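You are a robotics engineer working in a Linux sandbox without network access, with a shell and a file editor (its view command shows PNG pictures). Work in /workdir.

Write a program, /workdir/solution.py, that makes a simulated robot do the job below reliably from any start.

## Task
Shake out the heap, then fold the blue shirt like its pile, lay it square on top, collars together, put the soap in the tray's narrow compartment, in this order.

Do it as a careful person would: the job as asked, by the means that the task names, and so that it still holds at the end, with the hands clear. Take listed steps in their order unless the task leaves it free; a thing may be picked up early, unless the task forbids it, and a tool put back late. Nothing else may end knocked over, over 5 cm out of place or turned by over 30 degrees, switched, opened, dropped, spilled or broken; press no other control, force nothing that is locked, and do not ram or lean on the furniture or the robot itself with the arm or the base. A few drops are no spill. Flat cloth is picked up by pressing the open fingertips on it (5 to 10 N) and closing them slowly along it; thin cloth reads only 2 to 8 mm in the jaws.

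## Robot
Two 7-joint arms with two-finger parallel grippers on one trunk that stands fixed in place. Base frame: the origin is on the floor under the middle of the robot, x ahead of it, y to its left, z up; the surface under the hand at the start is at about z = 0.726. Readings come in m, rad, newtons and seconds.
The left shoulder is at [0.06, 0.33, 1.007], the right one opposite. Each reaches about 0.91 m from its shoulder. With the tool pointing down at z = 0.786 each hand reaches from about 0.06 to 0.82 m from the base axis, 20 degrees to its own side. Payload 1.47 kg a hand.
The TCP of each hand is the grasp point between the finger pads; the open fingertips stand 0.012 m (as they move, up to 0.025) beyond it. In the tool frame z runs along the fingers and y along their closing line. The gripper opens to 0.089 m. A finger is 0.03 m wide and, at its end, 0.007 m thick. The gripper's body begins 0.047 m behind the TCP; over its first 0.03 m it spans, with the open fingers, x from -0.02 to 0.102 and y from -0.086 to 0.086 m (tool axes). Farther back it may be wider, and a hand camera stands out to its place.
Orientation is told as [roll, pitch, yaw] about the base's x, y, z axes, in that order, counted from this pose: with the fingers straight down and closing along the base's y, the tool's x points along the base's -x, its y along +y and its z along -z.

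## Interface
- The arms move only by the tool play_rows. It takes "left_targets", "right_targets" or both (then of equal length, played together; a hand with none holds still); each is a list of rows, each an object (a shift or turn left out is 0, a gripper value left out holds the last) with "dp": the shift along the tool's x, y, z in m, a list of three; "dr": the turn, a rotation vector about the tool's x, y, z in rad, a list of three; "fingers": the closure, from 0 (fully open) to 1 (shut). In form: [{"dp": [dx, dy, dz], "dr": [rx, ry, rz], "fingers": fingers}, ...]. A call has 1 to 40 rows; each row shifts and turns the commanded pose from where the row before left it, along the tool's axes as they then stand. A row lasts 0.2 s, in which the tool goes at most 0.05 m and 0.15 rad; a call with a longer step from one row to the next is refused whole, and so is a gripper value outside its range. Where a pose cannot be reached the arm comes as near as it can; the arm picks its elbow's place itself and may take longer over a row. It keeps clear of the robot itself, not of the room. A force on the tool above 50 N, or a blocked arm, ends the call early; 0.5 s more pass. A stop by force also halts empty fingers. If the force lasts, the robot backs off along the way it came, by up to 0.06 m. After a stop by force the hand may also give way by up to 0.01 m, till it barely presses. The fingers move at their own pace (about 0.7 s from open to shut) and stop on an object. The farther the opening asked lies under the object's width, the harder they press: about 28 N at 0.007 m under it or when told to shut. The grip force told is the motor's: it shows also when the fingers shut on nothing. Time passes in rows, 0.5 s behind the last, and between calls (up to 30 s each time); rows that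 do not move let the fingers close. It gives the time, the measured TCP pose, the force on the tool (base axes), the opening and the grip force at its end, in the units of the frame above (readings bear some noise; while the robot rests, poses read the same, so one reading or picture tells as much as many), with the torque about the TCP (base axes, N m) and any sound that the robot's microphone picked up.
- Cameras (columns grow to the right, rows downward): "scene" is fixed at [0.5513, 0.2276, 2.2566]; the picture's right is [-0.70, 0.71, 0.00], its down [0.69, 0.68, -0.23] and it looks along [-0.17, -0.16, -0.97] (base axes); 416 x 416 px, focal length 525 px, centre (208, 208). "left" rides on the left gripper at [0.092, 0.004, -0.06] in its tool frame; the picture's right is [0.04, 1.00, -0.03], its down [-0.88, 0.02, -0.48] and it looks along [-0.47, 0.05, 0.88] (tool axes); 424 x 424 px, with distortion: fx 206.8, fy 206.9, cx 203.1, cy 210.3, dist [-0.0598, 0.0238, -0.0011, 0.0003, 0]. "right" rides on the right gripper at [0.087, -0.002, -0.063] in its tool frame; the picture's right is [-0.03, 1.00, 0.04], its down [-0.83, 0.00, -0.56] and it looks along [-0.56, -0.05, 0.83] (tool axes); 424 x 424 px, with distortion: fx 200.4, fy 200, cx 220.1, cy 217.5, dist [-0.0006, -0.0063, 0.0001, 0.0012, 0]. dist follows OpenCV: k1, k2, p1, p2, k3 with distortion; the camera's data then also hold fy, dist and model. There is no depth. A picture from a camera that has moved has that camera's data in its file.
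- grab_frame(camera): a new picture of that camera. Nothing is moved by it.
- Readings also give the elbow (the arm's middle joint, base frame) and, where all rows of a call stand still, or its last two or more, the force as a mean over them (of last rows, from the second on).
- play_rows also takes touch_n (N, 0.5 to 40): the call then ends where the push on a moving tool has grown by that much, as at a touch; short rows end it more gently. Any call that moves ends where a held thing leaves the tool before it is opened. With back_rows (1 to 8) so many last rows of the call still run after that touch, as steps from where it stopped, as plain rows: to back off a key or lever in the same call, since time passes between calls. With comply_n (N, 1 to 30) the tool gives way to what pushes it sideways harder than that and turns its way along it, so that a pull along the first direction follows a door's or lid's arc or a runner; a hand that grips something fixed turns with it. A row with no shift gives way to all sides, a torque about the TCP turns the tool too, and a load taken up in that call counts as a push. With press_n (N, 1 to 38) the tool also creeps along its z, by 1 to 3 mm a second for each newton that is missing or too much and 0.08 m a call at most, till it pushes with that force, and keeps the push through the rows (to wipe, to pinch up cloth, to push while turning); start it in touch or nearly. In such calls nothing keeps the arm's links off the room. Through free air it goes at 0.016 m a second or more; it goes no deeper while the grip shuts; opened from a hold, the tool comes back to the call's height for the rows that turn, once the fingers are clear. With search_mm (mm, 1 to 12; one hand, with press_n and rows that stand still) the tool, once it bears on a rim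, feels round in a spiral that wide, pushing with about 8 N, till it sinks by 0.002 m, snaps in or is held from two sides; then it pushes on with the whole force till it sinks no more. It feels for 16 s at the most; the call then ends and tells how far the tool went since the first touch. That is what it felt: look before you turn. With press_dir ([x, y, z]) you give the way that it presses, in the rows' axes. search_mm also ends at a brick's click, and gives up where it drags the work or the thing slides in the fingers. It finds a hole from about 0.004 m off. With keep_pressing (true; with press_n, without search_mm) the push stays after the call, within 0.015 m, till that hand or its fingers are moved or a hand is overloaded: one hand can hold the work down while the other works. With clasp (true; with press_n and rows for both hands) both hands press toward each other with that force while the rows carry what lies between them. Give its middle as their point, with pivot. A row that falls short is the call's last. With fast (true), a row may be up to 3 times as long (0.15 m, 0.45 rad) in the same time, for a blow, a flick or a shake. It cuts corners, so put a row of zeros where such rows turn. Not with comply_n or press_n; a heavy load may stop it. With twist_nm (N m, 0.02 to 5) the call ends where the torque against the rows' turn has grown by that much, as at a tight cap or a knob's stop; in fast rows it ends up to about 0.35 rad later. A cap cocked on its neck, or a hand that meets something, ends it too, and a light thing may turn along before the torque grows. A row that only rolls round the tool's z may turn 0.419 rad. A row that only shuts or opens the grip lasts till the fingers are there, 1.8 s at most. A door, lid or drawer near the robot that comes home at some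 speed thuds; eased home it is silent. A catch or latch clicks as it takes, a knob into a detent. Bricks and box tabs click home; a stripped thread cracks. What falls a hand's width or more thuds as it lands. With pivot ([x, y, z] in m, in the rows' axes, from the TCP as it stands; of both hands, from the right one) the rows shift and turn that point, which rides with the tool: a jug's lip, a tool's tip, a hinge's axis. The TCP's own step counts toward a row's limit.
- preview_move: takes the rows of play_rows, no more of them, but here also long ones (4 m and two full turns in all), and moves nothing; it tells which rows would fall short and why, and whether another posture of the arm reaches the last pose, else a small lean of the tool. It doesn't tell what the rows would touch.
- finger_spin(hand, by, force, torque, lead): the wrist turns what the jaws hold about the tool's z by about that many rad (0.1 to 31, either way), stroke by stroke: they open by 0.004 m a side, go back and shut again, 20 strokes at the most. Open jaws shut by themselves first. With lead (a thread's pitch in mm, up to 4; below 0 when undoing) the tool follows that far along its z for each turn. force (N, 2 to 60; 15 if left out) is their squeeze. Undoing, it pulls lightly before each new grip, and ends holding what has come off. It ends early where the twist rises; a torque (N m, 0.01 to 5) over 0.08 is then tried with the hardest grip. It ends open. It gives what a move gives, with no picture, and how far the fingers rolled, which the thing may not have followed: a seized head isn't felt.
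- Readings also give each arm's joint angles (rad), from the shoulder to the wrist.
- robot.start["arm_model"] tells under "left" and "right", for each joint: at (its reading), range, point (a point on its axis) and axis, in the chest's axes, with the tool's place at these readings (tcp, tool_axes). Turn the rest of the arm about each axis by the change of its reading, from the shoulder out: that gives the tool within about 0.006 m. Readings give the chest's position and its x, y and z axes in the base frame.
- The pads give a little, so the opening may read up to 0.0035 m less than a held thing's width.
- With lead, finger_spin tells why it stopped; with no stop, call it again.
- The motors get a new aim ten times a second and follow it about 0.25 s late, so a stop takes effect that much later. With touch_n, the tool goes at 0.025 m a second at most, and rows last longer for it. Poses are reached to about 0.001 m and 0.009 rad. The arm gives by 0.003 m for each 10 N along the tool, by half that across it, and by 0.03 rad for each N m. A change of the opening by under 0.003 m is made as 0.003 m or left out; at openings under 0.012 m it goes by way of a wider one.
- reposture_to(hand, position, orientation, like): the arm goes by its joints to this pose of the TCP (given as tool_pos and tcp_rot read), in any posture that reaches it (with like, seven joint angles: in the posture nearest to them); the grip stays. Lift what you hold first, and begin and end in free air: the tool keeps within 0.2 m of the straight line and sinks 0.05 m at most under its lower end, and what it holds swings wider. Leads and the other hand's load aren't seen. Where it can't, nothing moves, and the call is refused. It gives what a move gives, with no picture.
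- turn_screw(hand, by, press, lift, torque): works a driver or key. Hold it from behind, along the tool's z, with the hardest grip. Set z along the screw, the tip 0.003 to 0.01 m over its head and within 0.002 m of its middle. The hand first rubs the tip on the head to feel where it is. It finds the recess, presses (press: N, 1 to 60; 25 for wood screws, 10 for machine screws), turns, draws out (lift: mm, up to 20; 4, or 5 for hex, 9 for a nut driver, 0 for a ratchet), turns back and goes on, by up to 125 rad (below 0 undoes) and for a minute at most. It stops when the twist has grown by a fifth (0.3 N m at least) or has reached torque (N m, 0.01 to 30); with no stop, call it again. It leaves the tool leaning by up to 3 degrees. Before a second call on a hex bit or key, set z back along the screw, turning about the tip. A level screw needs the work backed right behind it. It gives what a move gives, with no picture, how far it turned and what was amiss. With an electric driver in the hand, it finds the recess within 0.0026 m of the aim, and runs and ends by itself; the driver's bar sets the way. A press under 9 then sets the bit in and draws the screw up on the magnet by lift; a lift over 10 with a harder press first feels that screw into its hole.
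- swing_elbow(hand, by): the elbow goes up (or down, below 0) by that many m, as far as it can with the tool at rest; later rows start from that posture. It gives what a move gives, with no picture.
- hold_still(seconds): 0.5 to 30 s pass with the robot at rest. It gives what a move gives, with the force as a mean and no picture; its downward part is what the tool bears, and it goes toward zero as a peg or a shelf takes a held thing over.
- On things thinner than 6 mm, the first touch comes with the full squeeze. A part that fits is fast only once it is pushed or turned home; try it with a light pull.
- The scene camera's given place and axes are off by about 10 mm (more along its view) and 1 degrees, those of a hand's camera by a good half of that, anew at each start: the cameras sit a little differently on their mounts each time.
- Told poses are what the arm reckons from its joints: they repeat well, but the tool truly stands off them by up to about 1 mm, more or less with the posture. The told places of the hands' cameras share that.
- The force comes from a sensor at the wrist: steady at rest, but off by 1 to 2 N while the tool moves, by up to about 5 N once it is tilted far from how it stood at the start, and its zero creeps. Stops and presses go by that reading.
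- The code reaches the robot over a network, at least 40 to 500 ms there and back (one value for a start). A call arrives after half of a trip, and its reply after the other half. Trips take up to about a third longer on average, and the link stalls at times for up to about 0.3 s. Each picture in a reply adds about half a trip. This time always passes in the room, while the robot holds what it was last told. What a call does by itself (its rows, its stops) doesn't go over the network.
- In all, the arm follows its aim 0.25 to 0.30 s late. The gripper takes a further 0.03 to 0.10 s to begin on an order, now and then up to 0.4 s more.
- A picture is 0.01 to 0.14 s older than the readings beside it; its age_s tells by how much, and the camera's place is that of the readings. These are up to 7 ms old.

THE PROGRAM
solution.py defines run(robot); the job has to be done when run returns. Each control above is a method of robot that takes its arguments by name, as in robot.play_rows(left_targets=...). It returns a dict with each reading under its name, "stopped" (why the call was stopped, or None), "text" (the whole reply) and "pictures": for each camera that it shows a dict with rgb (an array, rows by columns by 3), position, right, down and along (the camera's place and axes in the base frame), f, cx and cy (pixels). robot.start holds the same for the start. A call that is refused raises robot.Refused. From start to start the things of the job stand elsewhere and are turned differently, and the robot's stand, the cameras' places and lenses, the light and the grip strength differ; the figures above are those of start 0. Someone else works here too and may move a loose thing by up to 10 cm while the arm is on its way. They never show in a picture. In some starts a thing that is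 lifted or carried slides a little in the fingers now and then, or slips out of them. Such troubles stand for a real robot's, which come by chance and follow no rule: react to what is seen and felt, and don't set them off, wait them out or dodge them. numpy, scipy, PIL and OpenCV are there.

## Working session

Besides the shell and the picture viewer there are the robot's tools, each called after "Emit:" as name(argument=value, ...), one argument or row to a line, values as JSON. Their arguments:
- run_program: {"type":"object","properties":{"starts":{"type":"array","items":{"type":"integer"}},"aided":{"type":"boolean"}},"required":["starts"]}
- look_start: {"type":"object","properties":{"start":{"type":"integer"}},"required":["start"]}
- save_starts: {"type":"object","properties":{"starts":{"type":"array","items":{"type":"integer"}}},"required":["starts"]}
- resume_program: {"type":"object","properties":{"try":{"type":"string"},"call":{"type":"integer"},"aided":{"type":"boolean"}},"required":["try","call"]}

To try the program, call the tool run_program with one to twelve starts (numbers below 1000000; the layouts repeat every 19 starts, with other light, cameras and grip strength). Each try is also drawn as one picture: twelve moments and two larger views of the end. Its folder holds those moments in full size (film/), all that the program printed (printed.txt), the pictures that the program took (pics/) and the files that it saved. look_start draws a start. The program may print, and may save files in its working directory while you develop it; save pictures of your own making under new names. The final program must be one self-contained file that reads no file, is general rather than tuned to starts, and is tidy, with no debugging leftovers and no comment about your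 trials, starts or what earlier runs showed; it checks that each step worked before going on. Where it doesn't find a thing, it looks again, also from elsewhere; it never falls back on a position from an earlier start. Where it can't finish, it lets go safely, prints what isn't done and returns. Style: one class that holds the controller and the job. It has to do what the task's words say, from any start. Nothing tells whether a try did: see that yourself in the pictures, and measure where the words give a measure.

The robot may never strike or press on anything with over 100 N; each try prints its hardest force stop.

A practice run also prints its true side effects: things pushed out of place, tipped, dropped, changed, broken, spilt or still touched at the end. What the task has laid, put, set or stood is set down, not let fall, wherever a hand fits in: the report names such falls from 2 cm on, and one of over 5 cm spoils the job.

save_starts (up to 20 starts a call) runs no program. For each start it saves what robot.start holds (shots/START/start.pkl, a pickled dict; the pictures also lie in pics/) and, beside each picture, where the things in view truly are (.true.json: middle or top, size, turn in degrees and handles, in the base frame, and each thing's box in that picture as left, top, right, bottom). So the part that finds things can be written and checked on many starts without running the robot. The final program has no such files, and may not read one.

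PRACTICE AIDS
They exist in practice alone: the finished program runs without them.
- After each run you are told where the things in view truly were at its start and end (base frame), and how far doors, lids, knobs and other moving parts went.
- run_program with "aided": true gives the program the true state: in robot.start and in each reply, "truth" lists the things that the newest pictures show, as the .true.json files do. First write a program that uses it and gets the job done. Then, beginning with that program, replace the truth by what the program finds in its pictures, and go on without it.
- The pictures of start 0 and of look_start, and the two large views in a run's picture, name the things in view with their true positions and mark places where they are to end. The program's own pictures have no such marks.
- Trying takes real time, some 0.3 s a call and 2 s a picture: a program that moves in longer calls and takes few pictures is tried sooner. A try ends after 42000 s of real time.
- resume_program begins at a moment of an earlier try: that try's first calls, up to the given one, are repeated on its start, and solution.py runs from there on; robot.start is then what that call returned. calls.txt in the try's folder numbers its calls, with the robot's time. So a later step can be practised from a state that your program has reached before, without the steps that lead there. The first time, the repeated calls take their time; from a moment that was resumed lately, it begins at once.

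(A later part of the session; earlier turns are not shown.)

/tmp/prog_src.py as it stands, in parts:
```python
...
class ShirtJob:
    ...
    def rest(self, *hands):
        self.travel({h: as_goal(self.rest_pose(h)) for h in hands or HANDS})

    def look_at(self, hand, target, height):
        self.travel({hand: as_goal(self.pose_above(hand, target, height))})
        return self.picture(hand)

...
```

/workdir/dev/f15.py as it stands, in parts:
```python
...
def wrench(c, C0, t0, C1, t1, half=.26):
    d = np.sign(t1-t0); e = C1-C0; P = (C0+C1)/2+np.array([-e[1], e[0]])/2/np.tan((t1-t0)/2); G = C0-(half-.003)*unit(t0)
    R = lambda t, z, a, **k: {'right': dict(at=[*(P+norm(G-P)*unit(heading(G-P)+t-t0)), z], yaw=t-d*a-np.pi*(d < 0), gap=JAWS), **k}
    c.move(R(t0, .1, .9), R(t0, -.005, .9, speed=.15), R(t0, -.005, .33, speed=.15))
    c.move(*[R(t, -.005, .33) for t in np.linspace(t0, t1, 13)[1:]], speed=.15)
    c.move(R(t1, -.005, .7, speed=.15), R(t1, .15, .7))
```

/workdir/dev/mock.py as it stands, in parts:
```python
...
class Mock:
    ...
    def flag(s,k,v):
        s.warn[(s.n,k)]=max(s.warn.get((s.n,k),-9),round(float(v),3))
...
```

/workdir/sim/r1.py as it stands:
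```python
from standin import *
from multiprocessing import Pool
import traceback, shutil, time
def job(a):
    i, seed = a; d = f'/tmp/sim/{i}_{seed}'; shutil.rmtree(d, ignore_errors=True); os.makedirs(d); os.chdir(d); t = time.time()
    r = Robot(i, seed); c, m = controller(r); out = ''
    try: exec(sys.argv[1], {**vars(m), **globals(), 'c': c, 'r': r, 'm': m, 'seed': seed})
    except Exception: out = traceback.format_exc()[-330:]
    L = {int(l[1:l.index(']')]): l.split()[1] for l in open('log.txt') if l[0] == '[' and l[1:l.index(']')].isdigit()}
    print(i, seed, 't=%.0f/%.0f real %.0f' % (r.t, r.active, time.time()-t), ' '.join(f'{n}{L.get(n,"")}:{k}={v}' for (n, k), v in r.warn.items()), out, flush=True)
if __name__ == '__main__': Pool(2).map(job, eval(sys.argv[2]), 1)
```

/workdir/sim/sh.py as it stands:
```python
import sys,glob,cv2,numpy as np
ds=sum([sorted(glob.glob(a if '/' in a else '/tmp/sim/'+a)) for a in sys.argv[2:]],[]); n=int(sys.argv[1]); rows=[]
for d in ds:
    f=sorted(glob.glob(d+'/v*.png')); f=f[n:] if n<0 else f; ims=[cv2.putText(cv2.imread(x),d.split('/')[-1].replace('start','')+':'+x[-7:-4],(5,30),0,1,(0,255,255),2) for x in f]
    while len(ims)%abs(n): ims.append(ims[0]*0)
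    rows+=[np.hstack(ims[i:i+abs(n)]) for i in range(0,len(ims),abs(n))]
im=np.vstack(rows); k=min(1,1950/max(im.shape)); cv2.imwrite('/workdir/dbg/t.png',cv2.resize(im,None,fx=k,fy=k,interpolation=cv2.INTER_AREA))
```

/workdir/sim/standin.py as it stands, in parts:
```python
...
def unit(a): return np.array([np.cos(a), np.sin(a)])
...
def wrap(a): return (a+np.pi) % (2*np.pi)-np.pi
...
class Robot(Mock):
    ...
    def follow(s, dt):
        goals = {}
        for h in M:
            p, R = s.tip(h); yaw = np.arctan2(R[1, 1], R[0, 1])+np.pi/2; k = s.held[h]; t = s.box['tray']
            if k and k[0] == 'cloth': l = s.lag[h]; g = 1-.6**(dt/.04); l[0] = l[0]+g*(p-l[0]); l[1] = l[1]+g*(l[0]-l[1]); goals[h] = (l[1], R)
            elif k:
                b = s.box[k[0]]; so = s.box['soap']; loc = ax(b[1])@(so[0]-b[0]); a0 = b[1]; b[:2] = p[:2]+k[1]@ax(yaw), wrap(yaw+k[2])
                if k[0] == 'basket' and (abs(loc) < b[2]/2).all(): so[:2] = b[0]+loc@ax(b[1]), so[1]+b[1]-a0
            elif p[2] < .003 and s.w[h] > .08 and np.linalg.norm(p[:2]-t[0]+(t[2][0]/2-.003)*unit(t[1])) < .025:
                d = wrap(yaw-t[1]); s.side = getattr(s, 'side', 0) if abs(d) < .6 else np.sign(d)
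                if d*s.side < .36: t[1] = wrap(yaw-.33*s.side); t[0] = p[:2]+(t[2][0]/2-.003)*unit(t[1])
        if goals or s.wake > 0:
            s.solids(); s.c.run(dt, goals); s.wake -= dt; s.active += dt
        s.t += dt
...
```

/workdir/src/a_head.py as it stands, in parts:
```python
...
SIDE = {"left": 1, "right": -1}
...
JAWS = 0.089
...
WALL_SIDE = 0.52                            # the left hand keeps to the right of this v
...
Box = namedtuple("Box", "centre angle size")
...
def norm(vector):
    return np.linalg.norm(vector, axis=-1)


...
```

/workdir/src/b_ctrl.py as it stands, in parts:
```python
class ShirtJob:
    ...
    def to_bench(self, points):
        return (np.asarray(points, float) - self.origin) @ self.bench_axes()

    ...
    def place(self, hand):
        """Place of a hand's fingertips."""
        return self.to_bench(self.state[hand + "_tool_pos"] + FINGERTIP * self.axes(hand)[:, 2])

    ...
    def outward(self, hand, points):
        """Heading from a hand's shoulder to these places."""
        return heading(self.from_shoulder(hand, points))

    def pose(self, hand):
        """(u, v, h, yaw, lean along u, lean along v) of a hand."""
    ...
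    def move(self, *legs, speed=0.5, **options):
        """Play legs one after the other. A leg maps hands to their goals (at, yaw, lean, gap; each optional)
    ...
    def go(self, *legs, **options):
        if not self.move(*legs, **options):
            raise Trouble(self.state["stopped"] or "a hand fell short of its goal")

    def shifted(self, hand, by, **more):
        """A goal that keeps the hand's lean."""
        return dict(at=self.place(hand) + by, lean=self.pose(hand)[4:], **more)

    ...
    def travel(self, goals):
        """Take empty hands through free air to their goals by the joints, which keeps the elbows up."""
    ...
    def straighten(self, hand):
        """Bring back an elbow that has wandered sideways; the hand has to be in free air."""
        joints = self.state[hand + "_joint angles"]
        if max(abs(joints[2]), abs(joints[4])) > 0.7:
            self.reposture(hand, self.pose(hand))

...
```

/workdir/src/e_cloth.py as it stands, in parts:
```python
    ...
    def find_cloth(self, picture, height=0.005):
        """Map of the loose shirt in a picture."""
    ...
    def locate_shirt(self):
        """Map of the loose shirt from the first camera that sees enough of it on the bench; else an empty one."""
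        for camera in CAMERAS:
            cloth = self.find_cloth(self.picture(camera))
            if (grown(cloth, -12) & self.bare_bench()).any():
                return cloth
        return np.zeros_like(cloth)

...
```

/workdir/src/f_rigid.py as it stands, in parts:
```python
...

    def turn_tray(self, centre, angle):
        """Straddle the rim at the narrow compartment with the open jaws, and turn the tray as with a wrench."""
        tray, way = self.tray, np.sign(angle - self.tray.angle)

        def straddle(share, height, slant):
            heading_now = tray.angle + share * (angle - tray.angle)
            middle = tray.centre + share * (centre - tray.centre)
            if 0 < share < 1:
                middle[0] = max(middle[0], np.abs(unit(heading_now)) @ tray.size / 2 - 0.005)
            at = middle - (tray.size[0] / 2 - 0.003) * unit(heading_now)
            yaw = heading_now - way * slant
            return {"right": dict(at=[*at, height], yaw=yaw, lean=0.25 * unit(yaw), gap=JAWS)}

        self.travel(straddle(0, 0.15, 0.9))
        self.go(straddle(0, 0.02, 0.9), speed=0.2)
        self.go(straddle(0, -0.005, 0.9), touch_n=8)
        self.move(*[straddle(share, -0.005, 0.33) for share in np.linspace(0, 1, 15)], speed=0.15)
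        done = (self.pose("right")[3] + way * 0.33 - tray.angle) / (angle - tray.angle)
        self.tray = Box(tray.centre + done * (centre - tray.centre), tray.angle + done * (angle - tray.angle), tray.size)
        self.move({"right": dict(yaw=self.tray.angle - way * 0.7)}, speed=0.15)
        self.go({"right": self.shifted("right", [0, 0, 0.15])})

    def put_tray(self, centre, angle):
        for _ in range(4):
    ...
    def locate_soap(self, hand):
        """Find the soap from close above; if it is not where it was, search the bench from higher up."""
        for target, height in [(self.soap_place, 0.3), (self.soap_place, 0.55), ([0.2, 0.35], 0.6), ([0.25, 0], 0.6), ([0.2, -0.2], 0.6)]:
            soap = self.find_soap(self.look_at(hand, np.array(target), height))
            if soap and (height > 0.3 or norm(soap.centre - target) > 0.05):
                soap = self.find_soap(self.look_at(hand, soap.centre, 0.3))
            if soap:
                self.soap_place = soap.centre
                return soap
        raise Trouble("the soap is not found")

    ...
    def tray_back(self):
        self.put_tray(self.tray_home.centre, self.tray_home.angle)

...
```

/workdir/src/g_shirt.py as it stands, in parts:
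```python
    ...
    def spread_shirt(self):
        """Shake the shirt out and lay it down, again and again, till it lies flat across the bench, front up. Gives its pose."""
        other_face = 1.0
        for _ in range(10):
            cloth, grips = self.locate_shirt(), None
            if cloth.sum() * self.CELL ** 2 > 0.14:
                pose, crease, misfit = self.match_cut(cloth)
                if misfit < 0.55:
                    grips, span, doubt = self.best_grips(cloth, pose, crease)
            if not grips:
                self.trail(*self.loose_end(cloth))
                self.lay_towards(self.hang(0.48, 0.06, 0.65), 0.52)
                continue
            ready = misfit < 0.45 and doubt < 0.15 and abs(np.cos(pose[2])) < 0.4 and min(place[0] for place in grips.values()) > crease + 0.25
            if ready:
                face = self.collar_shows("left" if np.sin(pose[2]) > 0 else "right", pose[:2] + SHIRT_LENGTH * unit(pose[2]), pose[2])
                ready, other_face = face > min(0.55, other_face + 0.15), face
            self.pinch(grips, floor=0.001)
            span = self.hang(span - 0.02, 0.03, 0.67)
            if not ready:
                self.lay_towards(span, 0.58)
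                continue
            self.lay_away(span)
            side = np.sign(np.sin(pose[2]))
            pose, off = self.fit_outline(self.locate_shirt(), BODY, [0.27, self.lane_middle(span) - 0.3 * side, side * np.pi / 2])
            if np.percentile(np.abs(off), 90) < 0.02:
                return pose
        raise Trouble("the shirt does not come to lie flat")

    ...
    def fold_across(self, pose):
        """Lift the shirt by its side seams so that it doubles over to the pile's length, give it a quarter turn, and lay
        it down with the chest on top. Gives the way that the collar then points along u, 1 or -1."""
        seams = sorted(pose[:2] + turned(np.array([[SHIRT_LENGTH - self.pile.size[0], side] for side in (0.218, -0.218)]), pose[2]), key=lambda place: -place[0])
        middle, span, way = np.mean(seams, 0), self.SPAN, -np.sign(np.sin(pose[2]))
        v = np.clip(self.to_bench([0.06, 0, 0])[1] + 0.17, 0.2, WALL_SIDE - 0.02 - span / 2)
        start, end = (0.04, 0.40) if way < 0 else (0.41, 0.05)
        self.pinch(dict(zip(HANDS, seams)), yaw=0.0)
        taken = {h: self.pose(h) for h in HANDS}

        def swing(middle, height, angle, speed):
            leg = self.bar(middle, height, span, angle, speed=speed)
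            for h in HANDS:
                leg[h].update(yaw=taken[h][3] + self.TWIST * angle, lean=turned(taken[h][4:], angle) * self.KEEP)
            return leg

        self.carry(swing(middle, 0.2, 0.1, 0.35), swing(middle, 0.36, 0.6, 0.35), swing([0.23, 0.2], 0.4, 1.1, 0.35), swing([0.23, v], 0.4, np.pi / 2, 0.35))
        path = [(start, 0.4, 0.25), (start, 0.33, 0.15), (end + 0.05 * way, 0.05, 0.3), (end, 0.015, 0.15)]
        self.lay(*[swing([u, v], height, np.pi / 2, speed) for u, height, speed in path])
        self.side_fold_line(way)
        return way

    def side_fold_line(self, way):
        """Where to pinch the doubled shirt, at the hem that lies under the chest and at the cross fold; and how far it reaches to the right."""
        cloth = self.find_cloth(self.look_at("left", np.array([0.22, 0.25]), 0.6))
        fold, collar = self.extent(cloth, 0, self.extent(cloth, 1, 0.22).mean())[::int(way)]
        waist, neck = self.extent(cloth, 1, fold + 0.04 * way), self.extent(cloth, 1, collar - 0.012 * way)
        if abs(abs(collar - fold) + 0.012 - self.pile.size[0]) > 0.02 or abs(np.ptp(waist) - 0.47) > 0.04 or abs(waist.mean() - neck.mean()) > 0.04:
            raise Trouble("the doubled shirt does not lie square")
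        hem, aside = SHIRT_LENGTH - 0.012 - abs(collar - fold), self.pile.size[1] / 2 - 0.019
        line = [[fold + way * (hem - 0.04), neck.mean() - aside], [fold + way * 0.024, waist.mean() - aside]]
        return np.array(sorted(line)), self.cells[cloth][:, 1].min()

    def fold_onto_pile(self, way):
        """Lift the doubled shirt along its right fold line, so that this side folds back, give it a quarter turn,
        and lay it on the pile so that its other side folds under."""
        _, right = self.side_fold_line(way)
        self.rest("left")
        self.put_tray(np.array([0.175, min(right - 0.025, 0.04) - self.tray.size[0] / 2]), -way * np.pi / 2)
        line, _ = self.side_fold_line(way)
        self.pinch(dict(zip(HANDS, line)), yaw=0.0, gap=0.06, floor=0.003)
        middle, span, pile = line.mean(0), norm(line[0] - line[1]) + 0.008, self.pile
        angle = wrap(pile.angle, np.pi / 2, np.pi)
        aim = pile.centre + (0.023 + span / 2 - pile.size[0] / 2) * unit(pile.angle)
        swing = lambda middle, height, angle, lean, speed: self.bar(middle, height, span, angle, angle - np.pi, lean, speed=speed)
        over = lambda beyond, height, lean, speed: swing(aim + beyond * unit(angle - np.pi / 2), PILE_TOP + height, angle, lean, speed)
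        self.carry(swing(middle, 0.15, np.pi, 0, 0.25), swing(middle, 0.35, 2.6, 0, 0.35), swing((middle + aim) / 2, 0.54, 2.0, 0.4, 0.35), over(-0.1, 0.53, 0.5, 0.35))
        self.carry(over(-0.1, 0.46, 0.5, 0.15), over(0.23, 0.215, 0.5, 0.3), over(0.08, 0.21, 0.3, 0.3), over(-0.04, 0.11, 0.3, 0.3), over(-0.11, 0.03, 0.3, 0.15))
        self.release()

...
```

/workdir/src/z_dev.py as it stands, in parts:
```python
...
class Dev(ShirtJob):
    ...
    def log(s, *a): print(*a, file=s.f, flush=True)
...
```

View /workdir/dbg/t.png

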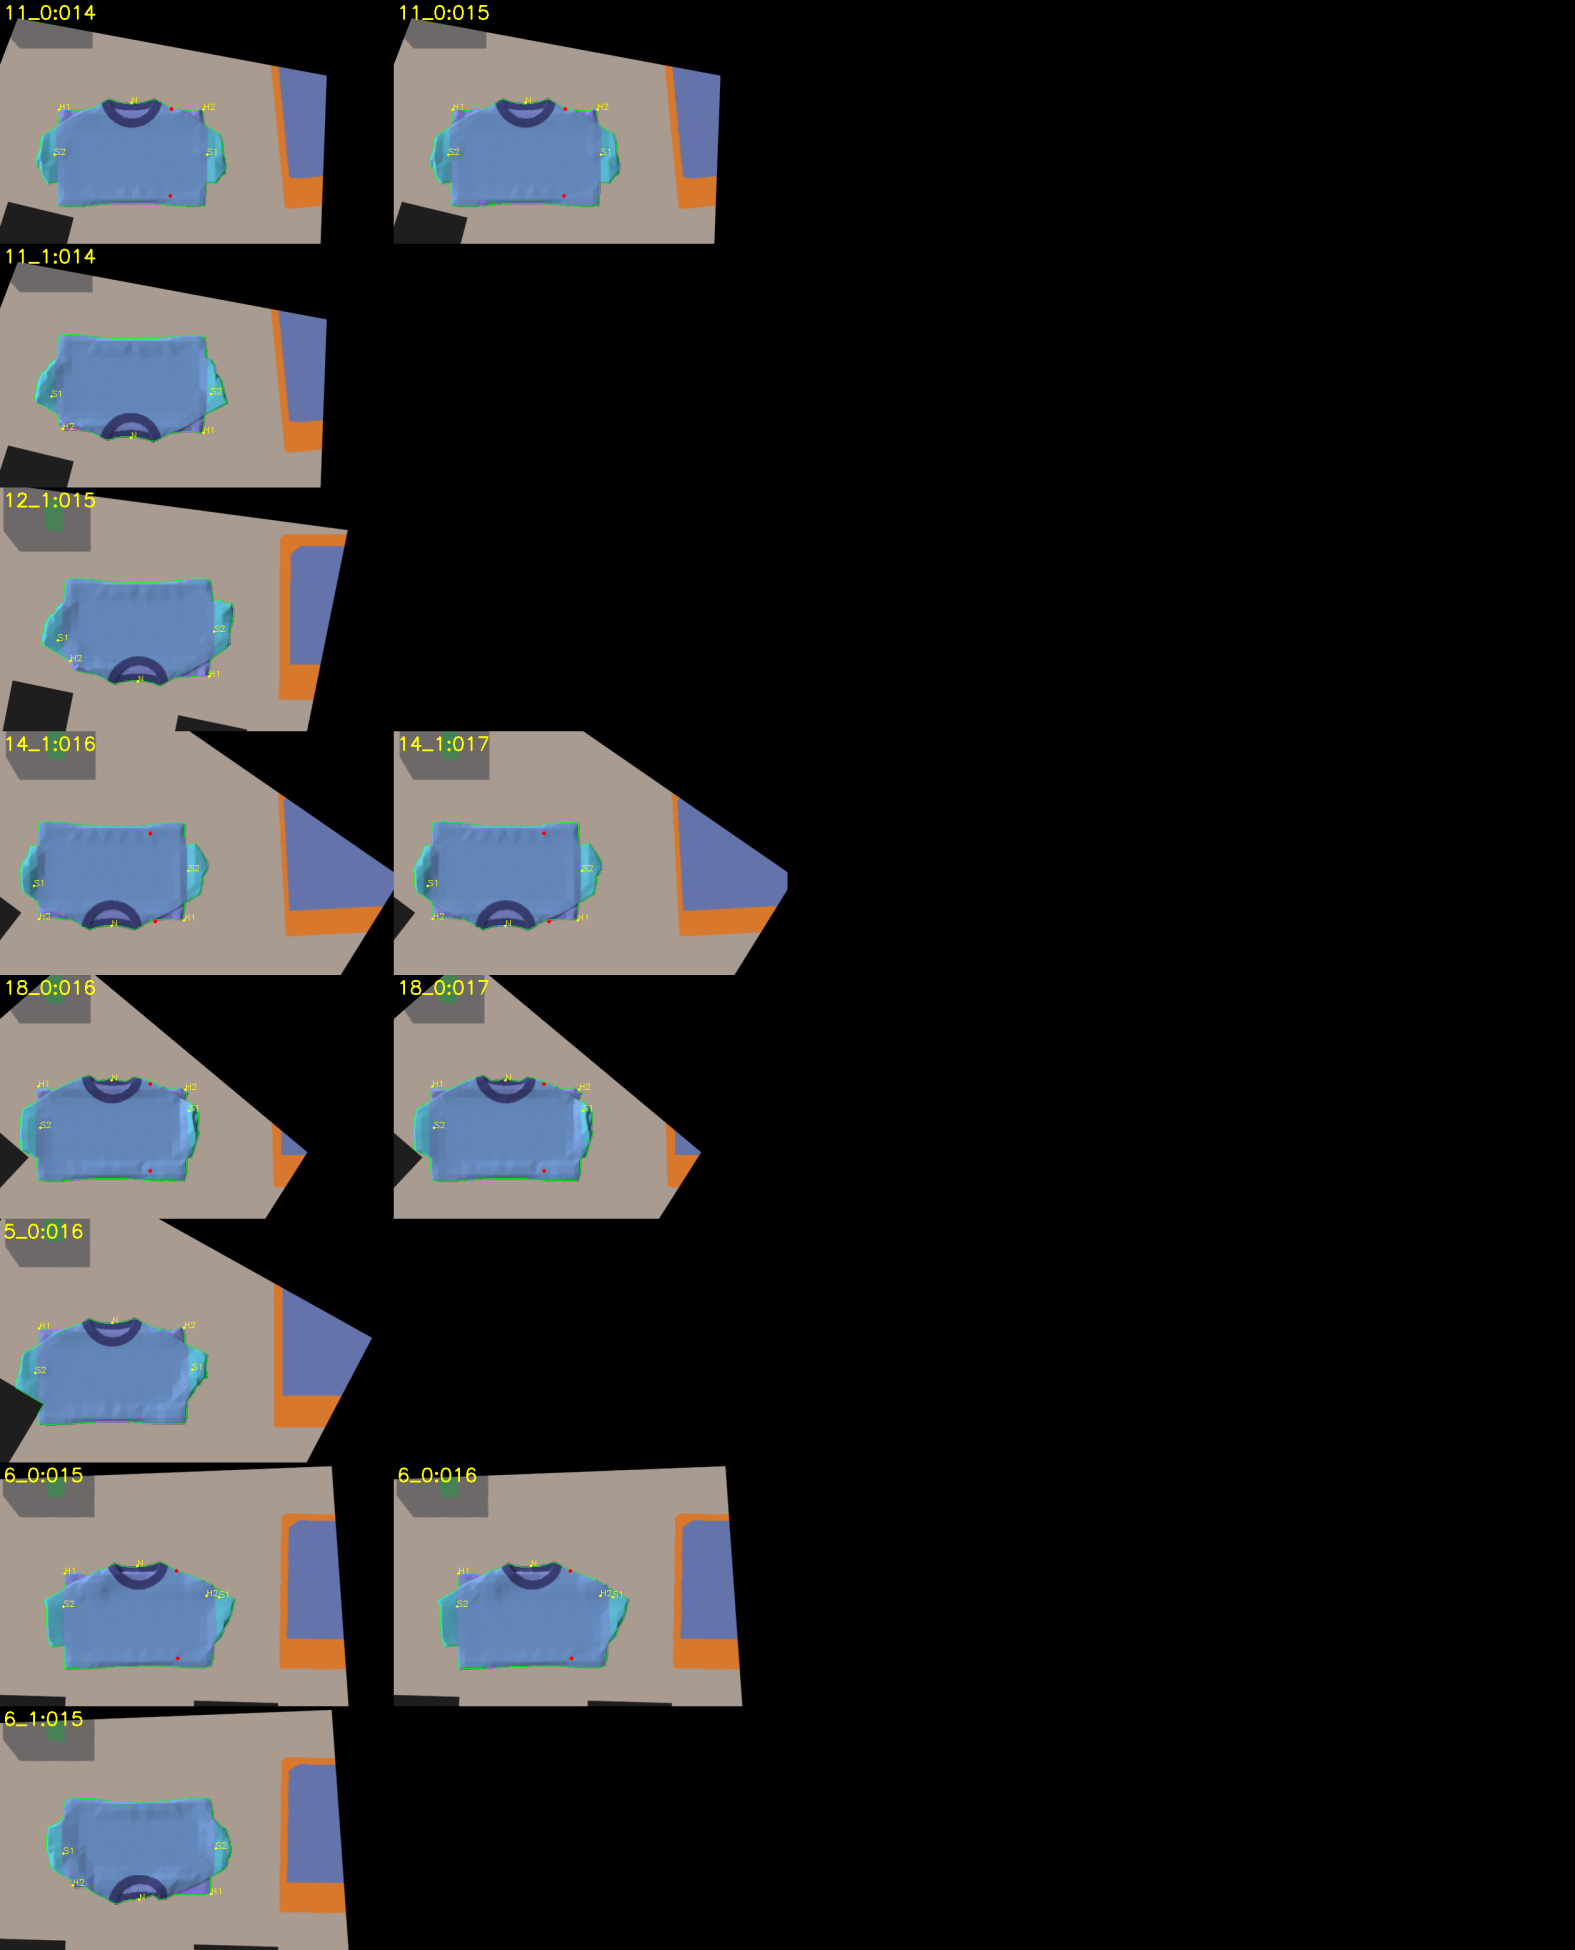

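```bash
cd /workdir/sim; head -5 standin.py; python3 r1.py '
c.cleared(); f=r.follow
def g(dt):
    f(dt); p,R=r.tip("right"); n[0]+=1
    if n[0]%8==0: print(p,"%.2f %.2f"%(np.arctan2(R[1,1],R[0,1])+np.pi/2,r.box["tray"][1]))
n=[0]; r.follow=g; c.turn_tray(np.array([.175,-.35]),-1.57); print(r.box["tray"])' '[(11,0)]' | tail -32; grep -n "def check" -A24 ../dbg/*.py | cut -d- -f3- | head -40
```

```text
"""local stand-in robot: arm kinematics + local cloth + crude pictures"""
import sys, os; sys.path[:0] = ['/workdir/sim', '/workdir/dev']
import cloth as C
from cloth import X, N, UV, PLY, cv2
from mock import *
[ 0.055 -0.433  0.085] 1.00 0.10
[ 0.055 -0.433  0.02 ] 1.00 0.10
[ 0.055 -0.433  0.02 ] 1.00 0.10
[ 0.055 -0.433  0.008] 1.00 0.10
[ 0.055 -0.433 -0.005] 1.00 0.10
[ 0.055 -0.433 -0.005] 1.00 0.10
[ 0.055 -0.433 -0.005] 0.78 0.10
[ 0.055 -0.433 -0.005] 0.55 0.10
[ 0.05  -0.416 -0.005] 0.38 0.05
[ 0.042 -0.384 -0.005] 0.25 -0.08
[ 0.039 -0.351 -0.005] 0.12 -0.21
[ 0.047 -0.319 -0.005] -0.00 -0.33
[ 0.065 -0.288 -0.005] -0.11 -0.44
[ 0.081 -0.258 -0.005] -0.22 -0.55
[ 0.096 -0.231 -0.005] -0.35 -0.68
[ 0.11  -0.206 -0.005] -0.47 -0.80
[ 0.122 -0.183 -0.005] -0.59 -0.92
[ 0.137 -0.153 -0.005] -0.76 -1.09
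[ 0.149 -0.124 -0.005] -1.00 -1.33
[ 0.175 -0.109 -0.005] -1.24 -1.57
[ 0.175 -0.109 -0.005] -1.24 -1.57
[ 0.175 -0.109 -0.005] -1.18 -1.51
[ 0.175 -0.109 -0.005] -0.94 -1.30
[ 0.175 -0.109 -0.005] -0.88 -1.30
[ 0.175 -0.109 -0.005] -0.88 -1.30
[ 0.175 -0.109  0.145] -0.88 -1.30
[ 0.175 -0.109  0.145] -0.88 -1.30
[array([ 0.239, -0.341]), np.float64(-1.3005853264118006), array([0.488, 0.316])]
11 0 t=22/0 real 1  
```

```bash
cd /workdir; grep -n "def check" -A26 dev/mock.py; grep -n "def flag" -A4 dev/mock.py; grep -n "def reposture_to" -A16 dev/mock.py; sed -i 's/if d\*s.side < .36:/if d*s.side < .33:/' sim/standin.py; ./ed <<'E'
put('''
    def turn_tray(self, centre, angle):
        """Straddle the rim at the narrow compartment with the open jaws, and turn the tray as with a wrench."""
        tray, way = self.tray, np.sign(angle - self.tray.angle)
        angles, middles = np.linspace(tray.angle, angle, 15), np.linspace(tray.centre, centre, 15)
        middles[1:-1, 0] = np.maximum(middles[:, 0], np.abs(unit(angles)) @ tray.size / 2 - 0.005)[1:-1]
        rims = middles - (tray.size[0] / 2 - 0.003) * unit(angles)
        wrist = angles - way * np.r_[0.7, np.full(14, 0.33)] - self.outward("right", rims)
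        flip = min((0, np.pi, -np.pi), key=lambda flip: max(np.abs(wrist + flip).max(), 2.5))

        def straddle(step, height, slant):
            yaw = angles[step] - way * slant + flip
            return {"right": dict(at=[*rims[step], height], yaw=yaw, lean=(-0.1 if flip else 0.25) * unit(yaw), gap=JAWS)}

        self.travel(straddle(0, 0.15, 0.7))
        self.go(straddle(0, 0.02, 0.7), speed=0.2)
        self.go(straddle(0, -0.005, 0.7), touch_n=8)
        self.move(*[straddle(step, -0.005, 0.33) for step in range(15)], speed=0.15)
        done = norm(rims - self.place("right")[:2]).argmin()
        self.tray = Box(middles[done], angles[done], tray.size)
        self.move({"right": dict(yaw=self.pose("right")[3] - way * 0.37)}, speed=0.15)
        self.go({"right": self.shifted("right", [0, 0, 0.15])})
''')
rep('way * (hem - 0.04)','way * (min(hem, abs(collar - fold)) - 0.04)')
E
cd sim; sed -i 's/^c.cleared(); sd/c.cleared(); m.SHIRT_LENGTH=.655; sd/' /tmp/fold.txt; rm -rf /tmp/sim/*; time python3 r1.py "$(cat /tmp/fold.txt)" '[(6,0),(11,0),(6,1),(11,1),(18,0),(14,1),(12,1),(5,0)]'
```

```text
23:    def check(s):
24-        L={h:s.links(h) for h in M}
25-        v=np.array([-np.sin(s.a),np.cos(s.a)])
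26-        for a,b,r in L['left'][1:]:
27-            for p in (a,b):
28-                d=(p[:2]-s.tray)@v+r-(1.03 if p[2]<.95 else 1.06 if (p[:2]-s.tray)@[v[1],-v[0]]<-.5 else 1.11)
29-                if d>0: s.flag('wall',d)
30-        d=min(segdist(a,b,c,e)-r-q for a,b,r in L['left'][1:] for c,e,q in L['right'][1:])
31-        if d<.02: s.flag('arms',-d)
32-        for h in M:
33-            rg=np.array(M[h]['range']); m=np.minimum(s.q[h]-rg[:,0],rg[:,1]-s.q[h])
34-            if m.min()<.06: s.flag(h[0]+'lim%d'%(m.argmin()+1),-m.min())
35-            sh=L[h][0][0]; d=min(segdist(a,b,sh,sh-[0,0,.27])-r-.065 for a,b,r in L[h][2:])
36-            if d<.02: s.flag(h[0]+'base',-d)
37-    def reply(s,text=''):
38-        r=dict(stopped=None,text=text,t=round(s.t,1),pictures={})
39-        for h in M:
40-            p,R,P,A=fk(h,s.q[h])
41-            r.update({h+'_tool_pos':p.tolist(),h+'_tcp_rot':Rot.from_matrix(R@TOLD).as_euler('xyz').tolist(),h+'_wrist_force':[0,0,0],h+'_torque':[0,0,0],h+'_gripper_width':s.w[h],h+'_joint angles':s.q[h].tolist(),h+'_elbow':P[3].tolist(),h+'_finger_force':0})
42-        d=np.linalg.norm(np.array(r['left_tool_pos'])-r['right_tool_pos']); f=max(0,d-.44)*100
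43-        r['left_wrist_force'][1]=-f; r['right_wrist_force'][1]=f
44-        return r
45-    def play_rows(s,fast=False,**k):
46-        s.n+=1; hs=[h for h in M if h+'_targets' in k]; cur={h:fk(h,s.q[h])[:2] for h in hs}; text=''
47-        assert 1<=len(k[hs[0]+'_targets'])<=40 and not (fast and 'press_n' in k)
48-        for i in range(len(k[hs[0]+'_targets'])):
49-            dt=.2
18:    def flag(s,k,v):
19-        s.warn[(s.n,k)]=max(s.warn.get((s.n,k),-9),round(float(v),3))
20-    def links(s,h):
21-        p,R,P,A=fk(h,s.q[h]); z=R[:,2]
22-        return [(P[0],P[3],.06),(P[3],P[4],.055),(P[4],P[6]-z*.1,.055),(P[6]-z*.1,P[6],.045),(p-z*.1-R[:,1]*.03,p-z*.1+R[:,1]*.03,.04),(p-z*.06,p-z*.06+R[:,0]*.09,.018),(p-z*.05,p+z*.01,.015)]
64:    def reposture_to(s,hand,position,orientation,like):
65-        s.n+=1; s.q[hand]=ik(hand,np.array(like),np.array(position),Rot.from_euler('xyz',orientation).as_matrix()@TOLD,it=50); s.t+=3; s.check()
66-        e=np.linalg.norm(fk(hand,s.q[hand])[0]-position)
67-        if e>.003: s.flag('repost',e)
68-        return s.reply()
69-    def hold_still(s,seconds): s.n+=1; s.t+=seconds; return s.reply()
70-    def grab_frame(s,camera):
71-        s.n+=1; return dict(pictures={camera:s.start['pictures']['scene']},truth=s.truth,text='',stopped=None)
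72-def load(path='/workdir/solution.py'):
73-    sp=importlib.util.spec_from_file_location('sol',path); m=importlib.util.module_from_spec(sp); sp.loader.exec_module(m); return m
74-if __name__=='__main__':
75-    os.makedirs('/tmp/mock',exist_ok=True); os.chdir('/tmp/mock'); m=load()
76-    for i in sys.argv[1:]:
77-        r=Mock(int(i)); m.run(r); print(i,'t=%.0f'%r.t,' '.join(f'{n}:{k}={v}' for (n,k),v in r.warn.items()))
78-        t=open('log.txt').read()
79-        if 'Traceback' in t: print(t[t.index('Traceback'):])
6 0 t=38/9 real 5 4travel/reposture:arms=0.045 5fold_across/pinch:arms=0.036 6fold_across/pinch:arms=0.017 7fold_across/pinch:arms=0.019 8fold_across/pinch:arms=0.026 9<module>/fold_across:arms=0.03 ution.py", line 1191, in side_fold_line
    try: r = super().side_fold_line(way); s.log('LINE', *r[0], r[1]); return r
             ~~~~~~~~~~~~~~~~~~~~~~^^^^^
  File "/workdir/solution.py", line 1063, in side_fold_line
    raise Trouble("the doubled shirt does not lie square")
sol.Trouble: the doubled shirt does not lie square

the folded shirt sticks out over its pile
11 0 t=289/21 real 15 61put_basket/move_basket:lwhip=1.164 108travel/reposture:arms=0.052 121travel/reposture:arms=0.052 134travel/reposture:arms=0.052 ^^^^^^^^^^^^^^^^^^^^^^^^^^^^^^^^^^^
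  File "/workdir/solution.py", line 835, in carry_soap
    soap, target = self.locate_soap(hand), np.array(route[-1])
                   ~~~~~~~~~~~~~~~~^^^^^^
  File "/workdir/solution.py", line 822, in locate_soap
    raise Trouble("the soap is not found")
sol.Trouble: the soap is not found

6 1 t=135/21 real 12 4travel/reposture:arms=0.041 5fold_across/pinch:arms=0.033 6fold_across/pinch:arms=0.015 7fold_across/pinch:arms=0.017 8fold_across/pinch:arms=0.023 9<module>/fold_across:arms=0.026 30travel/reposture:arms=0.005 31fold_onto_pile/pinch:arms=0.004 32fold_onto_pile/pinch:arms=-0.001 33fold_onto_pile/pinch:arms=-0.001 34fold_onto_pile/pinch:arms=-0.001 35<module>/fold_onto_pile:arms=-0.015 ngle)
    ~~~~~~~~~~~~~^^^^^^^^^^^^^^^^^^^^^^^^^^^^^^^^^^^^^^^^^^^^^
  File "/workdir/solution.py", line 802, in put_tray
    self.locate_tray()
    ~~~~~~~~~~~~~~~~^^
  File "/workdir/solution.py", line 738, in locate_tray
    raise Trouble("the tray with the pile is not found")
sol.Trouble: the tray with the pile is not found

the folded shirt sticks out over its pile
11 1 t=129/21 real 12  ngle)
    ~~~~~~~~~~~~~^^^^^^^^^^^^^^^^^^^^^^^^^^^^^^^^^^^^^^^^^^^^^
  File "/workdir/solution.py", line 802, in put_tray
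    self.locate_tray()
    ~~~~~~~~~~~~~~~~^^
  File "/workdir/solution.py", line 738, in locate_tray
    raise Trouble("the tray with the pile is not found")
sol.Trouble: the tray with the pile is not found

18 0 t=294/21 real 15 12lay/release:wall=0.052 15travel/reposture:wall=0.038 28travel/reposture:wall=0.038 37fold_onto_pile/release:arms=0.041 52put_tray/turn_tray:rwhip=0.892 80travel/reposture:wall=0.028 112travel/reposture:arms=0.059 125travel/reposture:arms=0.059 138travel/reposture:arms=0.059 ^^^^^^^^^^^^^^^^^^^^^^^^^^^^^^^^^^^
  File "/workdir/solution.py", line 835, in carry_soap
    soap, target = self.locate_soap(hand), np.array(route[-1])
                   ~~~~~~~~~~~~~~~~^^^^^^
  File "/workdir/solution.py", line 822, in locate_soap
    raise Trouble("the soap is not found")
sol.Trouble: the soap is not found

the folded shirt sticks out over its pile
14 1 t=132/21 real 12 11fold_across/lay:wall=0.077 15travel/reposture:wall=0.042 28travel/reposture:wall=0.042 31travel/reposture:arms=-0.0 32fold_onto_pile/pinch:arms=-0.006 33fold_onto_pile/pinch:arms=-0.016 34fold_onto_pile/pinch:arms=-0.015 35fold_onto_pile/pinch:arms=-0.012 36<module>/fold_onto_pile:arms=-0.005 ngle)
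    ~~~~~~~~~~~~~^^^^^^^^^^^^^^^^^^^^^^^^^^^^^^^^^^^^^^^^^^^^^
  File "/workdir/solution.py", line 802, in put_tray
    self.locate_tray()
    ~~~~~~~~~~~~~~~~^^
  File "/workdir/solution.py", line 738, in locate_tray
    raise Trouble("the tray with the pile is not found")
sol.Trouble: the tray with the pile is not found

12 1 t=135/21 real 13 4travel/reposture:arms=0.022 5fold_across/pinch:arms=0.024 6fold_across/pinch:arms=0.02 7fold_across/pinch:arms=0.021 8fold_across/pinch:arms=0.023 9<module>/fold_across:arms=0.016 30travel/reposture:arms=0.009 31fold_onto_pile/pinch:arms=0.009 32fold_onto_pile/pinch:arms=0.007 33fold_onto_pile/pinch:arms=0.006 34fold_onto_pile/pinch:arms=0.006 35<module>/fold_onto_pile:arms=-0.008 ngle)
    ~~~~~~~~~~~~~^^^^^^^^^^^^^^^^^^^^^^^^^^^^^^^^^^^^^^^^^^^^^
  File "/workdir/solution.py", line 802, in put_tray
    self.locate_tray()
    ~~~~~~~~~~~~~~~~^^
  File "/workdir/solution.py", line 738, in locate_tray
    raise Trouble("the tray with the pile is not found")
sol.Trouble: the tray with the pile is not found

the folded shirt sticks out over its pile
5 0 t=290/21 real 15 12lay/release:wall=0.02 15travel/reposture:wall=0.007 28travel/reposture:wall=0.007 50put_tray/turn_tray:rwhip=0.832 110travel/reposture:arms=0.05 123travel/reposture:arms=0.05 136travel/reposture:arms=0.05 ^^^^^^^^^^^^^^^^^^^^^^^^^^^^^^^^^^^
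  File "/workdir/solution.py", line 835, in carry_soap
    soap, target = self.locate_soap(hand), np.array(route[-1])
                   ~~~~~~~~~~~~~~~~^^^^^^
  File "/workdir/solution.py", line 822, in locate_soap
    raise Trouble("the soap is not found")
sol.Trouble: the soap is not found

real	0m54.564s
user	1m38.394s
sys	0m0.440s
```

```bash
cd /workdir; cat > sl <<'E'
#!/bin/bash
awk -v a=$2 -v b=${3:-9999} 'match($0,/^\[[0-9]+\]/){n=substr($0,2,RLENGTH-2)+0} n>=a&&n<=b' /tmp/sim/$1/log.txt | grep -v "travel/reposture" | sed 's/\[[-0-9]*, [-0-9]*, [-0-9]*\] //g; s/  */ /g; s/ F=\[[^]]*\]//g; s/\[ /[/g; s/ \]/]/g; s/\b0\././g' | cut -c1-170
E
chmod +x sl; ./sl 11_0 84 104; ./sl 11_1 38 56; sed -n 88,105p sim/standin.py; python3 sim/sh.py -4 '*'
```

```text
[84] store_soap/carry_soap 0s t=182.9 r:[.191 .049 .01] w=72.0
[85] store_soap/carry_soap 0s t=184.1 r:[.191 .049 .01] w=46.0
[86] store_soap/carry_soap 0s t=191.1 r:[.096 -.498 .032] w=46.0
[87] store_soap/carry_soap 0s t=192.3 r:[.096 -.498 .006] w=46.0
[88] store_soap/carry_soap 0s t=193.4 r:[.096 -.498 .006] w=58.0
[89] store_soap/carry_soap 0s t=195.4 r:[.096 -.498 .146] w=89.0
[91] pic right locate_soap/look_at 
 find_soap None
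[93] pic right locate_soap/look_at 
 find_soap None
[95] pic right locate_soap/look_at 
 find_soap None
[97] pic right locate_soap/look_at 
 find_soap None
[99] pic right locate_soap/look_at 
 find_soap None
LET GO the soap is not found
[100] let_go/let_go 0s t=215.1 l:[.294 .444 .431] w=89.0 r:[.171 -.207 .494] w=89.0
[101] let_go/let_go 0s t=216.4 l:[.294 .444 .431] w=89.0 r:[.171 -.207 .494] w=89.0
[38] pic right <module>/check_packet 
[40] pic right check_packet/look_at 
[42] pic right locate_tray/look_at 
 find_tray Box(centre=([.175, -.346]), angle=(1.5707963267948966), size=([.488, .316]))
 find_pile Box(centre=([.176, -.315]), angle=(1.5707963267948966), size=([.358, .332]))
[44] put_tray/turn_tray 0s t=103.9 r:[.175 -.587 .02] w=89.0
[45] put_tray/turn_tray 0s t=105.0 r:[.175 -.587 -.005] w=89.0
[46] put_tray/turn_tray 0s t=108.9 force r:[.058 -.488 -.005] w=89.0
[47] put_tray/turn_tray 0s t=109.9 force r:[.058 -.488 -.005] w=89.0
[48] put_tray/turn_tray 0s t=110.9 force r:[.058 -.488 .014] w=89.0
LET GO stopped by force
[49] let_go/let_go 0s t=111.9 force l:[.091 .17 .56] w=89.0 r:[.058 -.488 .014] w=89.0
[50] let_go/let_go 0s t=113.9 l:[.091 .17 .56] w=89.0 r:[.058 -.488 .2] w=89.0
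[52] pic right locate_tray/look_at 
 find_tray None
[54] pic right locate_tray/look_at 
 find_tray None
[56] pic right locate_tray/look_at 
 find_tray None
    def grab_frame(s, camera):
        s.n += 1; s.t += .7; c = dict(s.start['pictures'][camera])
        if camera in M:
            p, R = fk(camera, s.q[camera])[:2]; c.update({k: R@v+p*(k == 'position') for k, v in s.cam[camera].items()}); c['dist'] = np.zeros(5); c['fy'] = c['f']
        eye = (c['position']-s.o)@s.B; im = np.zeros((C.RU, C.RV, 3), np.uint8); im[:] = 170, 155, 145
        def prism(b, top, col, foot=0):
            q = np.vstack([eye[:2]+(quad(b)-eye[:2])*(eye[2]-.003)/max(eye[2]-z, .02) for z in (foot, top)])
            cv2.fillConvexPoly(im, cv2.convexHull(np.int32(np.round(([.8, .7]-q)[:, ::-1]/.002*8))), col, shift=3)
        prism(s.box['basket'], .085, (110, 105, 105)); prism(s.box['tray'], .017, (215, 120, 45)); prism(s.pile(), .043, (100, 115, 170), .01); prism(s.box['soap'], .026, (70, 130, 85))
        z, a = s.c.view(eye=eye); m = z > -1; front = a[..., 2] > a[..., 3]; col = np.zeros(im.shape)+[110, 122, 185]; col[front] = 100, 135, 185
        col[np.hypot(a[..., 0], (a[..., 1]-.668)*np.where(front, 1, 2.2)) < .098] = 55, 60, 110; col[a[..., 1] < .012] = 130, 110, 215; col[abs(a[..., 0]) > .243] *= [.8, 1.2, 1]
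        z = np.maximum(z, 0); g = np.gradient(cv2.GaussianBlur(z, (0, 0), 1), .002); col *= np.clip(1+.35*(g[0]*.5+g[1])+40*np.minimum(z-cv2.GaussianBlur(z, (0, 0), 3), 0), .5, 1.3)[..., None]; im[m] = col[m].clip(0, 255)
        n = len(c['rgb']); j, i = np.meshgrid(np.arange(n)+.5, np.arange(n)+.5)
        d = (np.array(c['along'])+((j-c['cx'])/c['f'])[..., None]*c['right']+((i-c['cy'])/c['f'])[..., None]*c['down'])@s.B; hit = eye[:2]+d[..., :2]*(.003-eye[2])/np.minimum(d[..., 2:], -1e-3)
        c['rgb'] = cv2.remap(im, np.float32(([.8, .7]-hit)[..., ::-1]/.002), None, cv2.INTER_LINEAR, borderValue=(90, 85, 80))
        if camera in M: c['rgb'][330:] = 30; c['rgb'][245:, 70:150] = 30; c['rgb'][245:, 280:360] = 30
        K = s.base([key(*k) for k in ((-.241, 0), (.241, 0), (.368, .503), (-.368, .503), (0, .649))])
        return dict(pictures={camera: c}, truth=[dict(name='blue shirt', own_corners=K[:4].tolist(), neck=K[4].tolist(), lies_open='')], text='', stopped=None)
```

```bash
cd /workdir/sim; python3 - <<'E'
s=open('standin.py').read()
s=s.replace("d = wrap(yaw-t[1]); s.side","yaw += np.pi*(abs(wrap(yaw-t[1])) > 1.6); d = wrap(yaw-t[1]); s.side"); open('standin.py','w').write(s)
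E
python3 r1.py '
c.cleared(); r.box["soap"][:2]=np.array([.096,-.498]),-1.5; ims=[]
for h in (.3,.55):
    p=c.look_at("right",np.array([.096,-.498]),h); print(c.pose("right"),r.box["soap"],c.find_soap(p)); ims.append(p["rgb"][...,::-1])
cv2.imwrite("/workdir/dbg/t.png",np.hstack(ims))' '[(11,0)]'; ../sl 11_0 70 84
```

```text
[ 0.083 -0.486  0.204 -0.754  0.097 -0.091] [array([ 0.096, -0.498]), -1.5, array([0.085, 0.049])] Box(centre=array([ 0.096, -0.498]), angle=np.float64(1.6295521477360124), size=array([0.082, 0.047]))
[ 0.089 -0.492  0.447 -0.754  0.162 -0.152] [array([ 0.096, -0.498]), -1.5, array([0.085, 0.049])] Box(centre=array([ 0.096, -0.498]), angle=np.float64(1.6421037882399347), size=array([0.083, 0.048]))
11 0 t=13/0 real 0  
```

View /workdir/dbg/t.png

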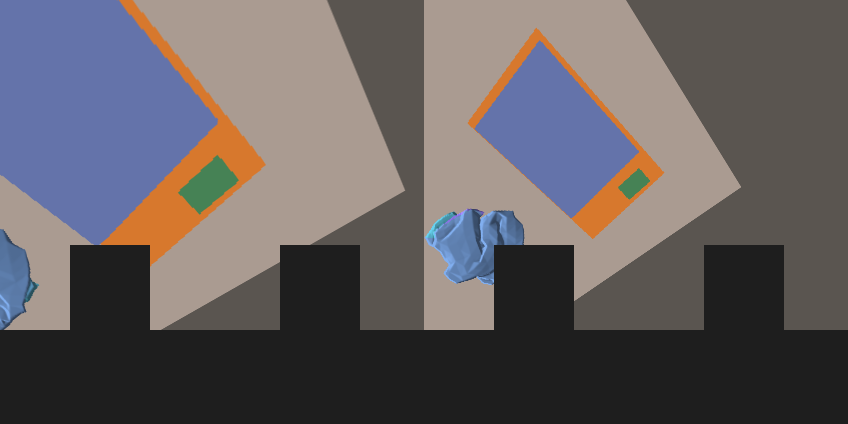

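```bash
cd /workdir; ./ed <<'E'
rep('self.find_cloth(self.look_at("left", np.array([0.22, 0.25]), 0.6))','self.locate_shirt()','''        self.rest("left")
        self.put_tray''','''        self.put_tray''',
'''([0.2, 0.35], 0.6), ([0.25, 0], 0.6), ([0.2, -0.2], 0.6)]''','''([0.2, 0.35 * SIDE[hand]], 0.6), ([0.25, 0.05], 0.6)]''')
sub('/workdir/dev/mock.py',"                if d>0: s.flag('wall',d)","""                if d>0:
                    if d>s.warn.get((s.n,'wall'),0): s.warn[(s.n,'at')]=((p-s.o)@s.B+[0,r,0]).round(2)
                    s.flag('wall',d)""")
E
cd sim; sed -i 's/^c.tray_back/X[:N,:2]+=3; c.tray_back/; s/SHIRT_LENGTH=.655/SHIRT_LENGTH=.66/' /tmp/fold.txt; rm -rf /tmp/sim/*; time python3 r1.py "$(cat /tmp/fold.txt)" '[(6,0),(11,0),(6,1),(11,1),(18,0),(18,1),(14,0),(14,1),(12,1),(5,0),(5,1),(4,0),(4,1),(16,1)]' | sed 's/[0-9]*fold_[a-z_]*\/pinch:arms=[-0-9.]* //g'
```

```text
the folded shirt sticks out over its pile
6 0 t=220/21 real 14 4travel/reposture:arms=0.043 9<module>/fold_across:arms=0.028 
the folded shirt sticks out over its pile
11 0 t=224/21 real 14 58put_basket/move_basket:lwhip=1.164 100put_basket/move_basket:lwhip=1.284 
6 1 t=224/21 real 14 4travel/reposture:arms=0.043 9<module>/fold_across:arms=0.028 27travel/reposture:arms=-0.0 
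11 1 t=225/21 real 15 61put_basket/move_basket:lwhip=1.164 103put_basket/move_basket:lwhip=1.284 
18 0 t=228/21 real 14 12lay/release:at=[-0.25  0.7   0.54] 12lay/release:wall=0.053 34fold_onto_pile/release:arms=0.043 49put_tray/turn_tray:rwhip=0.888 77travel/reposture:at=[-0.24  0.68  0.55] 77travel/reposture:wall=0.028 
18 1 t=225/21 real 14 11fold_across/lay:at=[-0.26  0.71  0.53] 11fold_across/lay:wall=0.06 28travel/reposture:arms=-0.002 33<module>/fold_onto_pile:arms=-0.01 34<module>/fold_onto_pile:arms=-0.02 35fold_onto_pile/release:arms=0.049 78travel/reposture:at=[-0.24  0.68  0.55] 78travel/reposture:wall=0.028 
14 0 t=229/21 real 14 12lay/release:at=[-0.24  0.7   0.56] 12lay/release:wall=0.054 23put_tray/turn_tray:rwhip=0.978 47put_tray/turn_tray:rwhip=0.9 49put_tray/turn_tray:rwhip=1.188 
14 1 t=225/21 real 14 11fold_across/lay:at=[-0.26  0.73  0.54] 11fold_across/lay:wall=0.077 28travel/reposture:arms=-0.001 33<module>/fold_onto_pile:arms=-0.007 
12 1 t=224/21 real 14 4travel/reposture:arms=0.023 9<module>/fold_across:arms=0.017 27travel/reposture:arms=0.019 32<module>/fold_onto_pile:arms=-0.003 88store_soap/carry_soap:rwhip=0.822 90store_soap/carry_soap:rwhip=0.931 
5 0 t=227/21 real 14 12lay/release:at=[-0.27  0.67  0.54] 12lay/release:wall=0.021 49put_tray/turn_tray:rwhip=0.835 
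4 0 t=35/9 real 5  ution.py", line 1190, in side_fold_line
    try: r = super().side_fold_line(way); s.log('LINE', *r[0], r[1]); return r
             ~~~~~~~~~~~~~~~~~~~~~~^^^^^
  File "/workdir/solution.py", line 1063, in side_fold_line
    raise Trouble("the doubled shirt does not lie square")
sol.Trouble: the doubled shirt does not lie square

5 1 t=225/21 real 14 11fold_across/lay:at=[-0.29  0.68  0.53] 11fold_across/lay:wall=0.031 28travel/reposture:arms=-0.009 32<module>/fold_onto_pile:arms=-0.014 
4 1 t=223/21 real 14 27travel/reposture:arms=0.039 33<module>/fold_onto_pile:arms=0.015 
16 1 t=206/21 real 14 11fold_across/lay:at=[-0.27  0.71  0.53] 11fold_across/lay:wall=0.065 28travel/reposture:arms=0.003 32<module>/fold_onto_pile:arms=-0.004 77travel/reposture:at=[-0.26  0.65  0.55] 77travel/reposture:wall=0.003 
real	1m38.904s
user	3m7.281s
sys	0m0.853s
```

```bash
cd /workdir; ./ed <<'E'
rep('''        start, end = (0.04, 0.40) if way < 0 else (0.41, 0.05)
''','''        near = np.clip(self.to_bench(self.shoulder["left"])[0] + 0.28, 0.045, 0.13)
        start, end = (near, near + 0.36) if way < 0 else (near + 0.36, near)
''','''        if max(abs(joints[2]), abs(joints[4])) > 0.7:''','''        if max(abs(joints[2]), abs(joints[4])) > (0.3 if self.to_bench(self.state[hand + "_elbow"])[1] > WALL_SIDE else 0.7):''')
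E
cd sim; rm -rf /tmp/sim/*; time python3 r1.py "$(head -3 /tmp/fold.txt)" '[(18,0),(18,1),(14,0),(14,1),(5,0),(5,1),(4,0),(4,1),(16,1),(16,0),(6,0),(6,1),(11,1),(10,1),(10,0),(1,1)]' | sed 's/[0-9]*fold_[a-z_]*\/pinch:arms=[-0-9.]* //g'
```

```text
18 1 t=89/21 real 12 29travel/reposture:arms=0.02 33<module>/fold_onto_pile:arms=0.008 
18 0 t=91/21 real 12 29travel/reposture:arms=-0.014 33<module>/fold_onto_pile:arms=-0.013 34<module>/fold_onto_pile:arms=-0.007 35fold_onto_pile/release:arms=0.06 
14 1 t=89/21 real 12 29travel/reposture:arms=0.016 33<module>/fold_onto_pile:arms=0.006 
14 0 t=91/21 real 13 24put_tray/turn_tray:rwhip=0.988 29travel/reposture:arms=-0.018 33<module>/fold_onto_pile:arms=-0.019 
5 0 t=91/21 real 12  
5 1 t=91/21 real 13 29travel/reposture:arms=-0.001 34<module>/fold_onto_pile:arms=-0.003 35<module>/fold_onto_pile:arms=-0.0 36fold_onto_pile/release:arms=0.064 
4 0 t=35/9 real 6  ution.py", line 1191, in side_fold_line
    try: r = super().side_fold_line(way); s.log('LINE', *r[0], r[1]); return r
             ~~~~~~~~~~~~~~~~~~~~~~^^^^^
  File "/workdir/solution.py", line 1064, in side_fold_line
    raise Trouble("the doubled shirt does not lie square")
sol.Trouble: the doubled shirt does not lie square

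4 1 t=85/21 real 12 27travel/reposture:arms=0.045 33<module>/fold_onto_pile:arms=0.02 
16 1 t=90/21 real 12 29travel/reposture:arms=0.016 34<module>/fold_onto_pile:arms=0.006 
16 0 t=91/21 real 12  
6 0 t=85/21 real 12 4travel/reposture:arms=0.043 9<module>/fold_across:arms=0.028 
6 1 t=86/21 real 12 4travel/reposture:arms=0.043 9<module>/fold_across:arms=0.028 27travel/reposture:arms=0.009 33<module>/fold_onto_pile:arms=-0.013 
11 1 t=83/21 real 12 26travel/reposture:arms=0.004 31<module>/fold_onto_pile:arms=-0.011 
10 1 t=89/21 real 12 29travel/reposture:arms=0.01 34<module>/fold_onto_pile:arms=-0.0 
10 0 t=88/21 real 12  
1 1 t=84/21 real 12 10fold_across/lay:at=[-0.26  0.69  0.54] 10fold_across/lay:wall=0.037 27travel/reposture:arms=0.02 32<module>/fold_onto_pile:arms=0.01 
real	1m39.210s
user	3m8.257s
sys	0m0.519s
```

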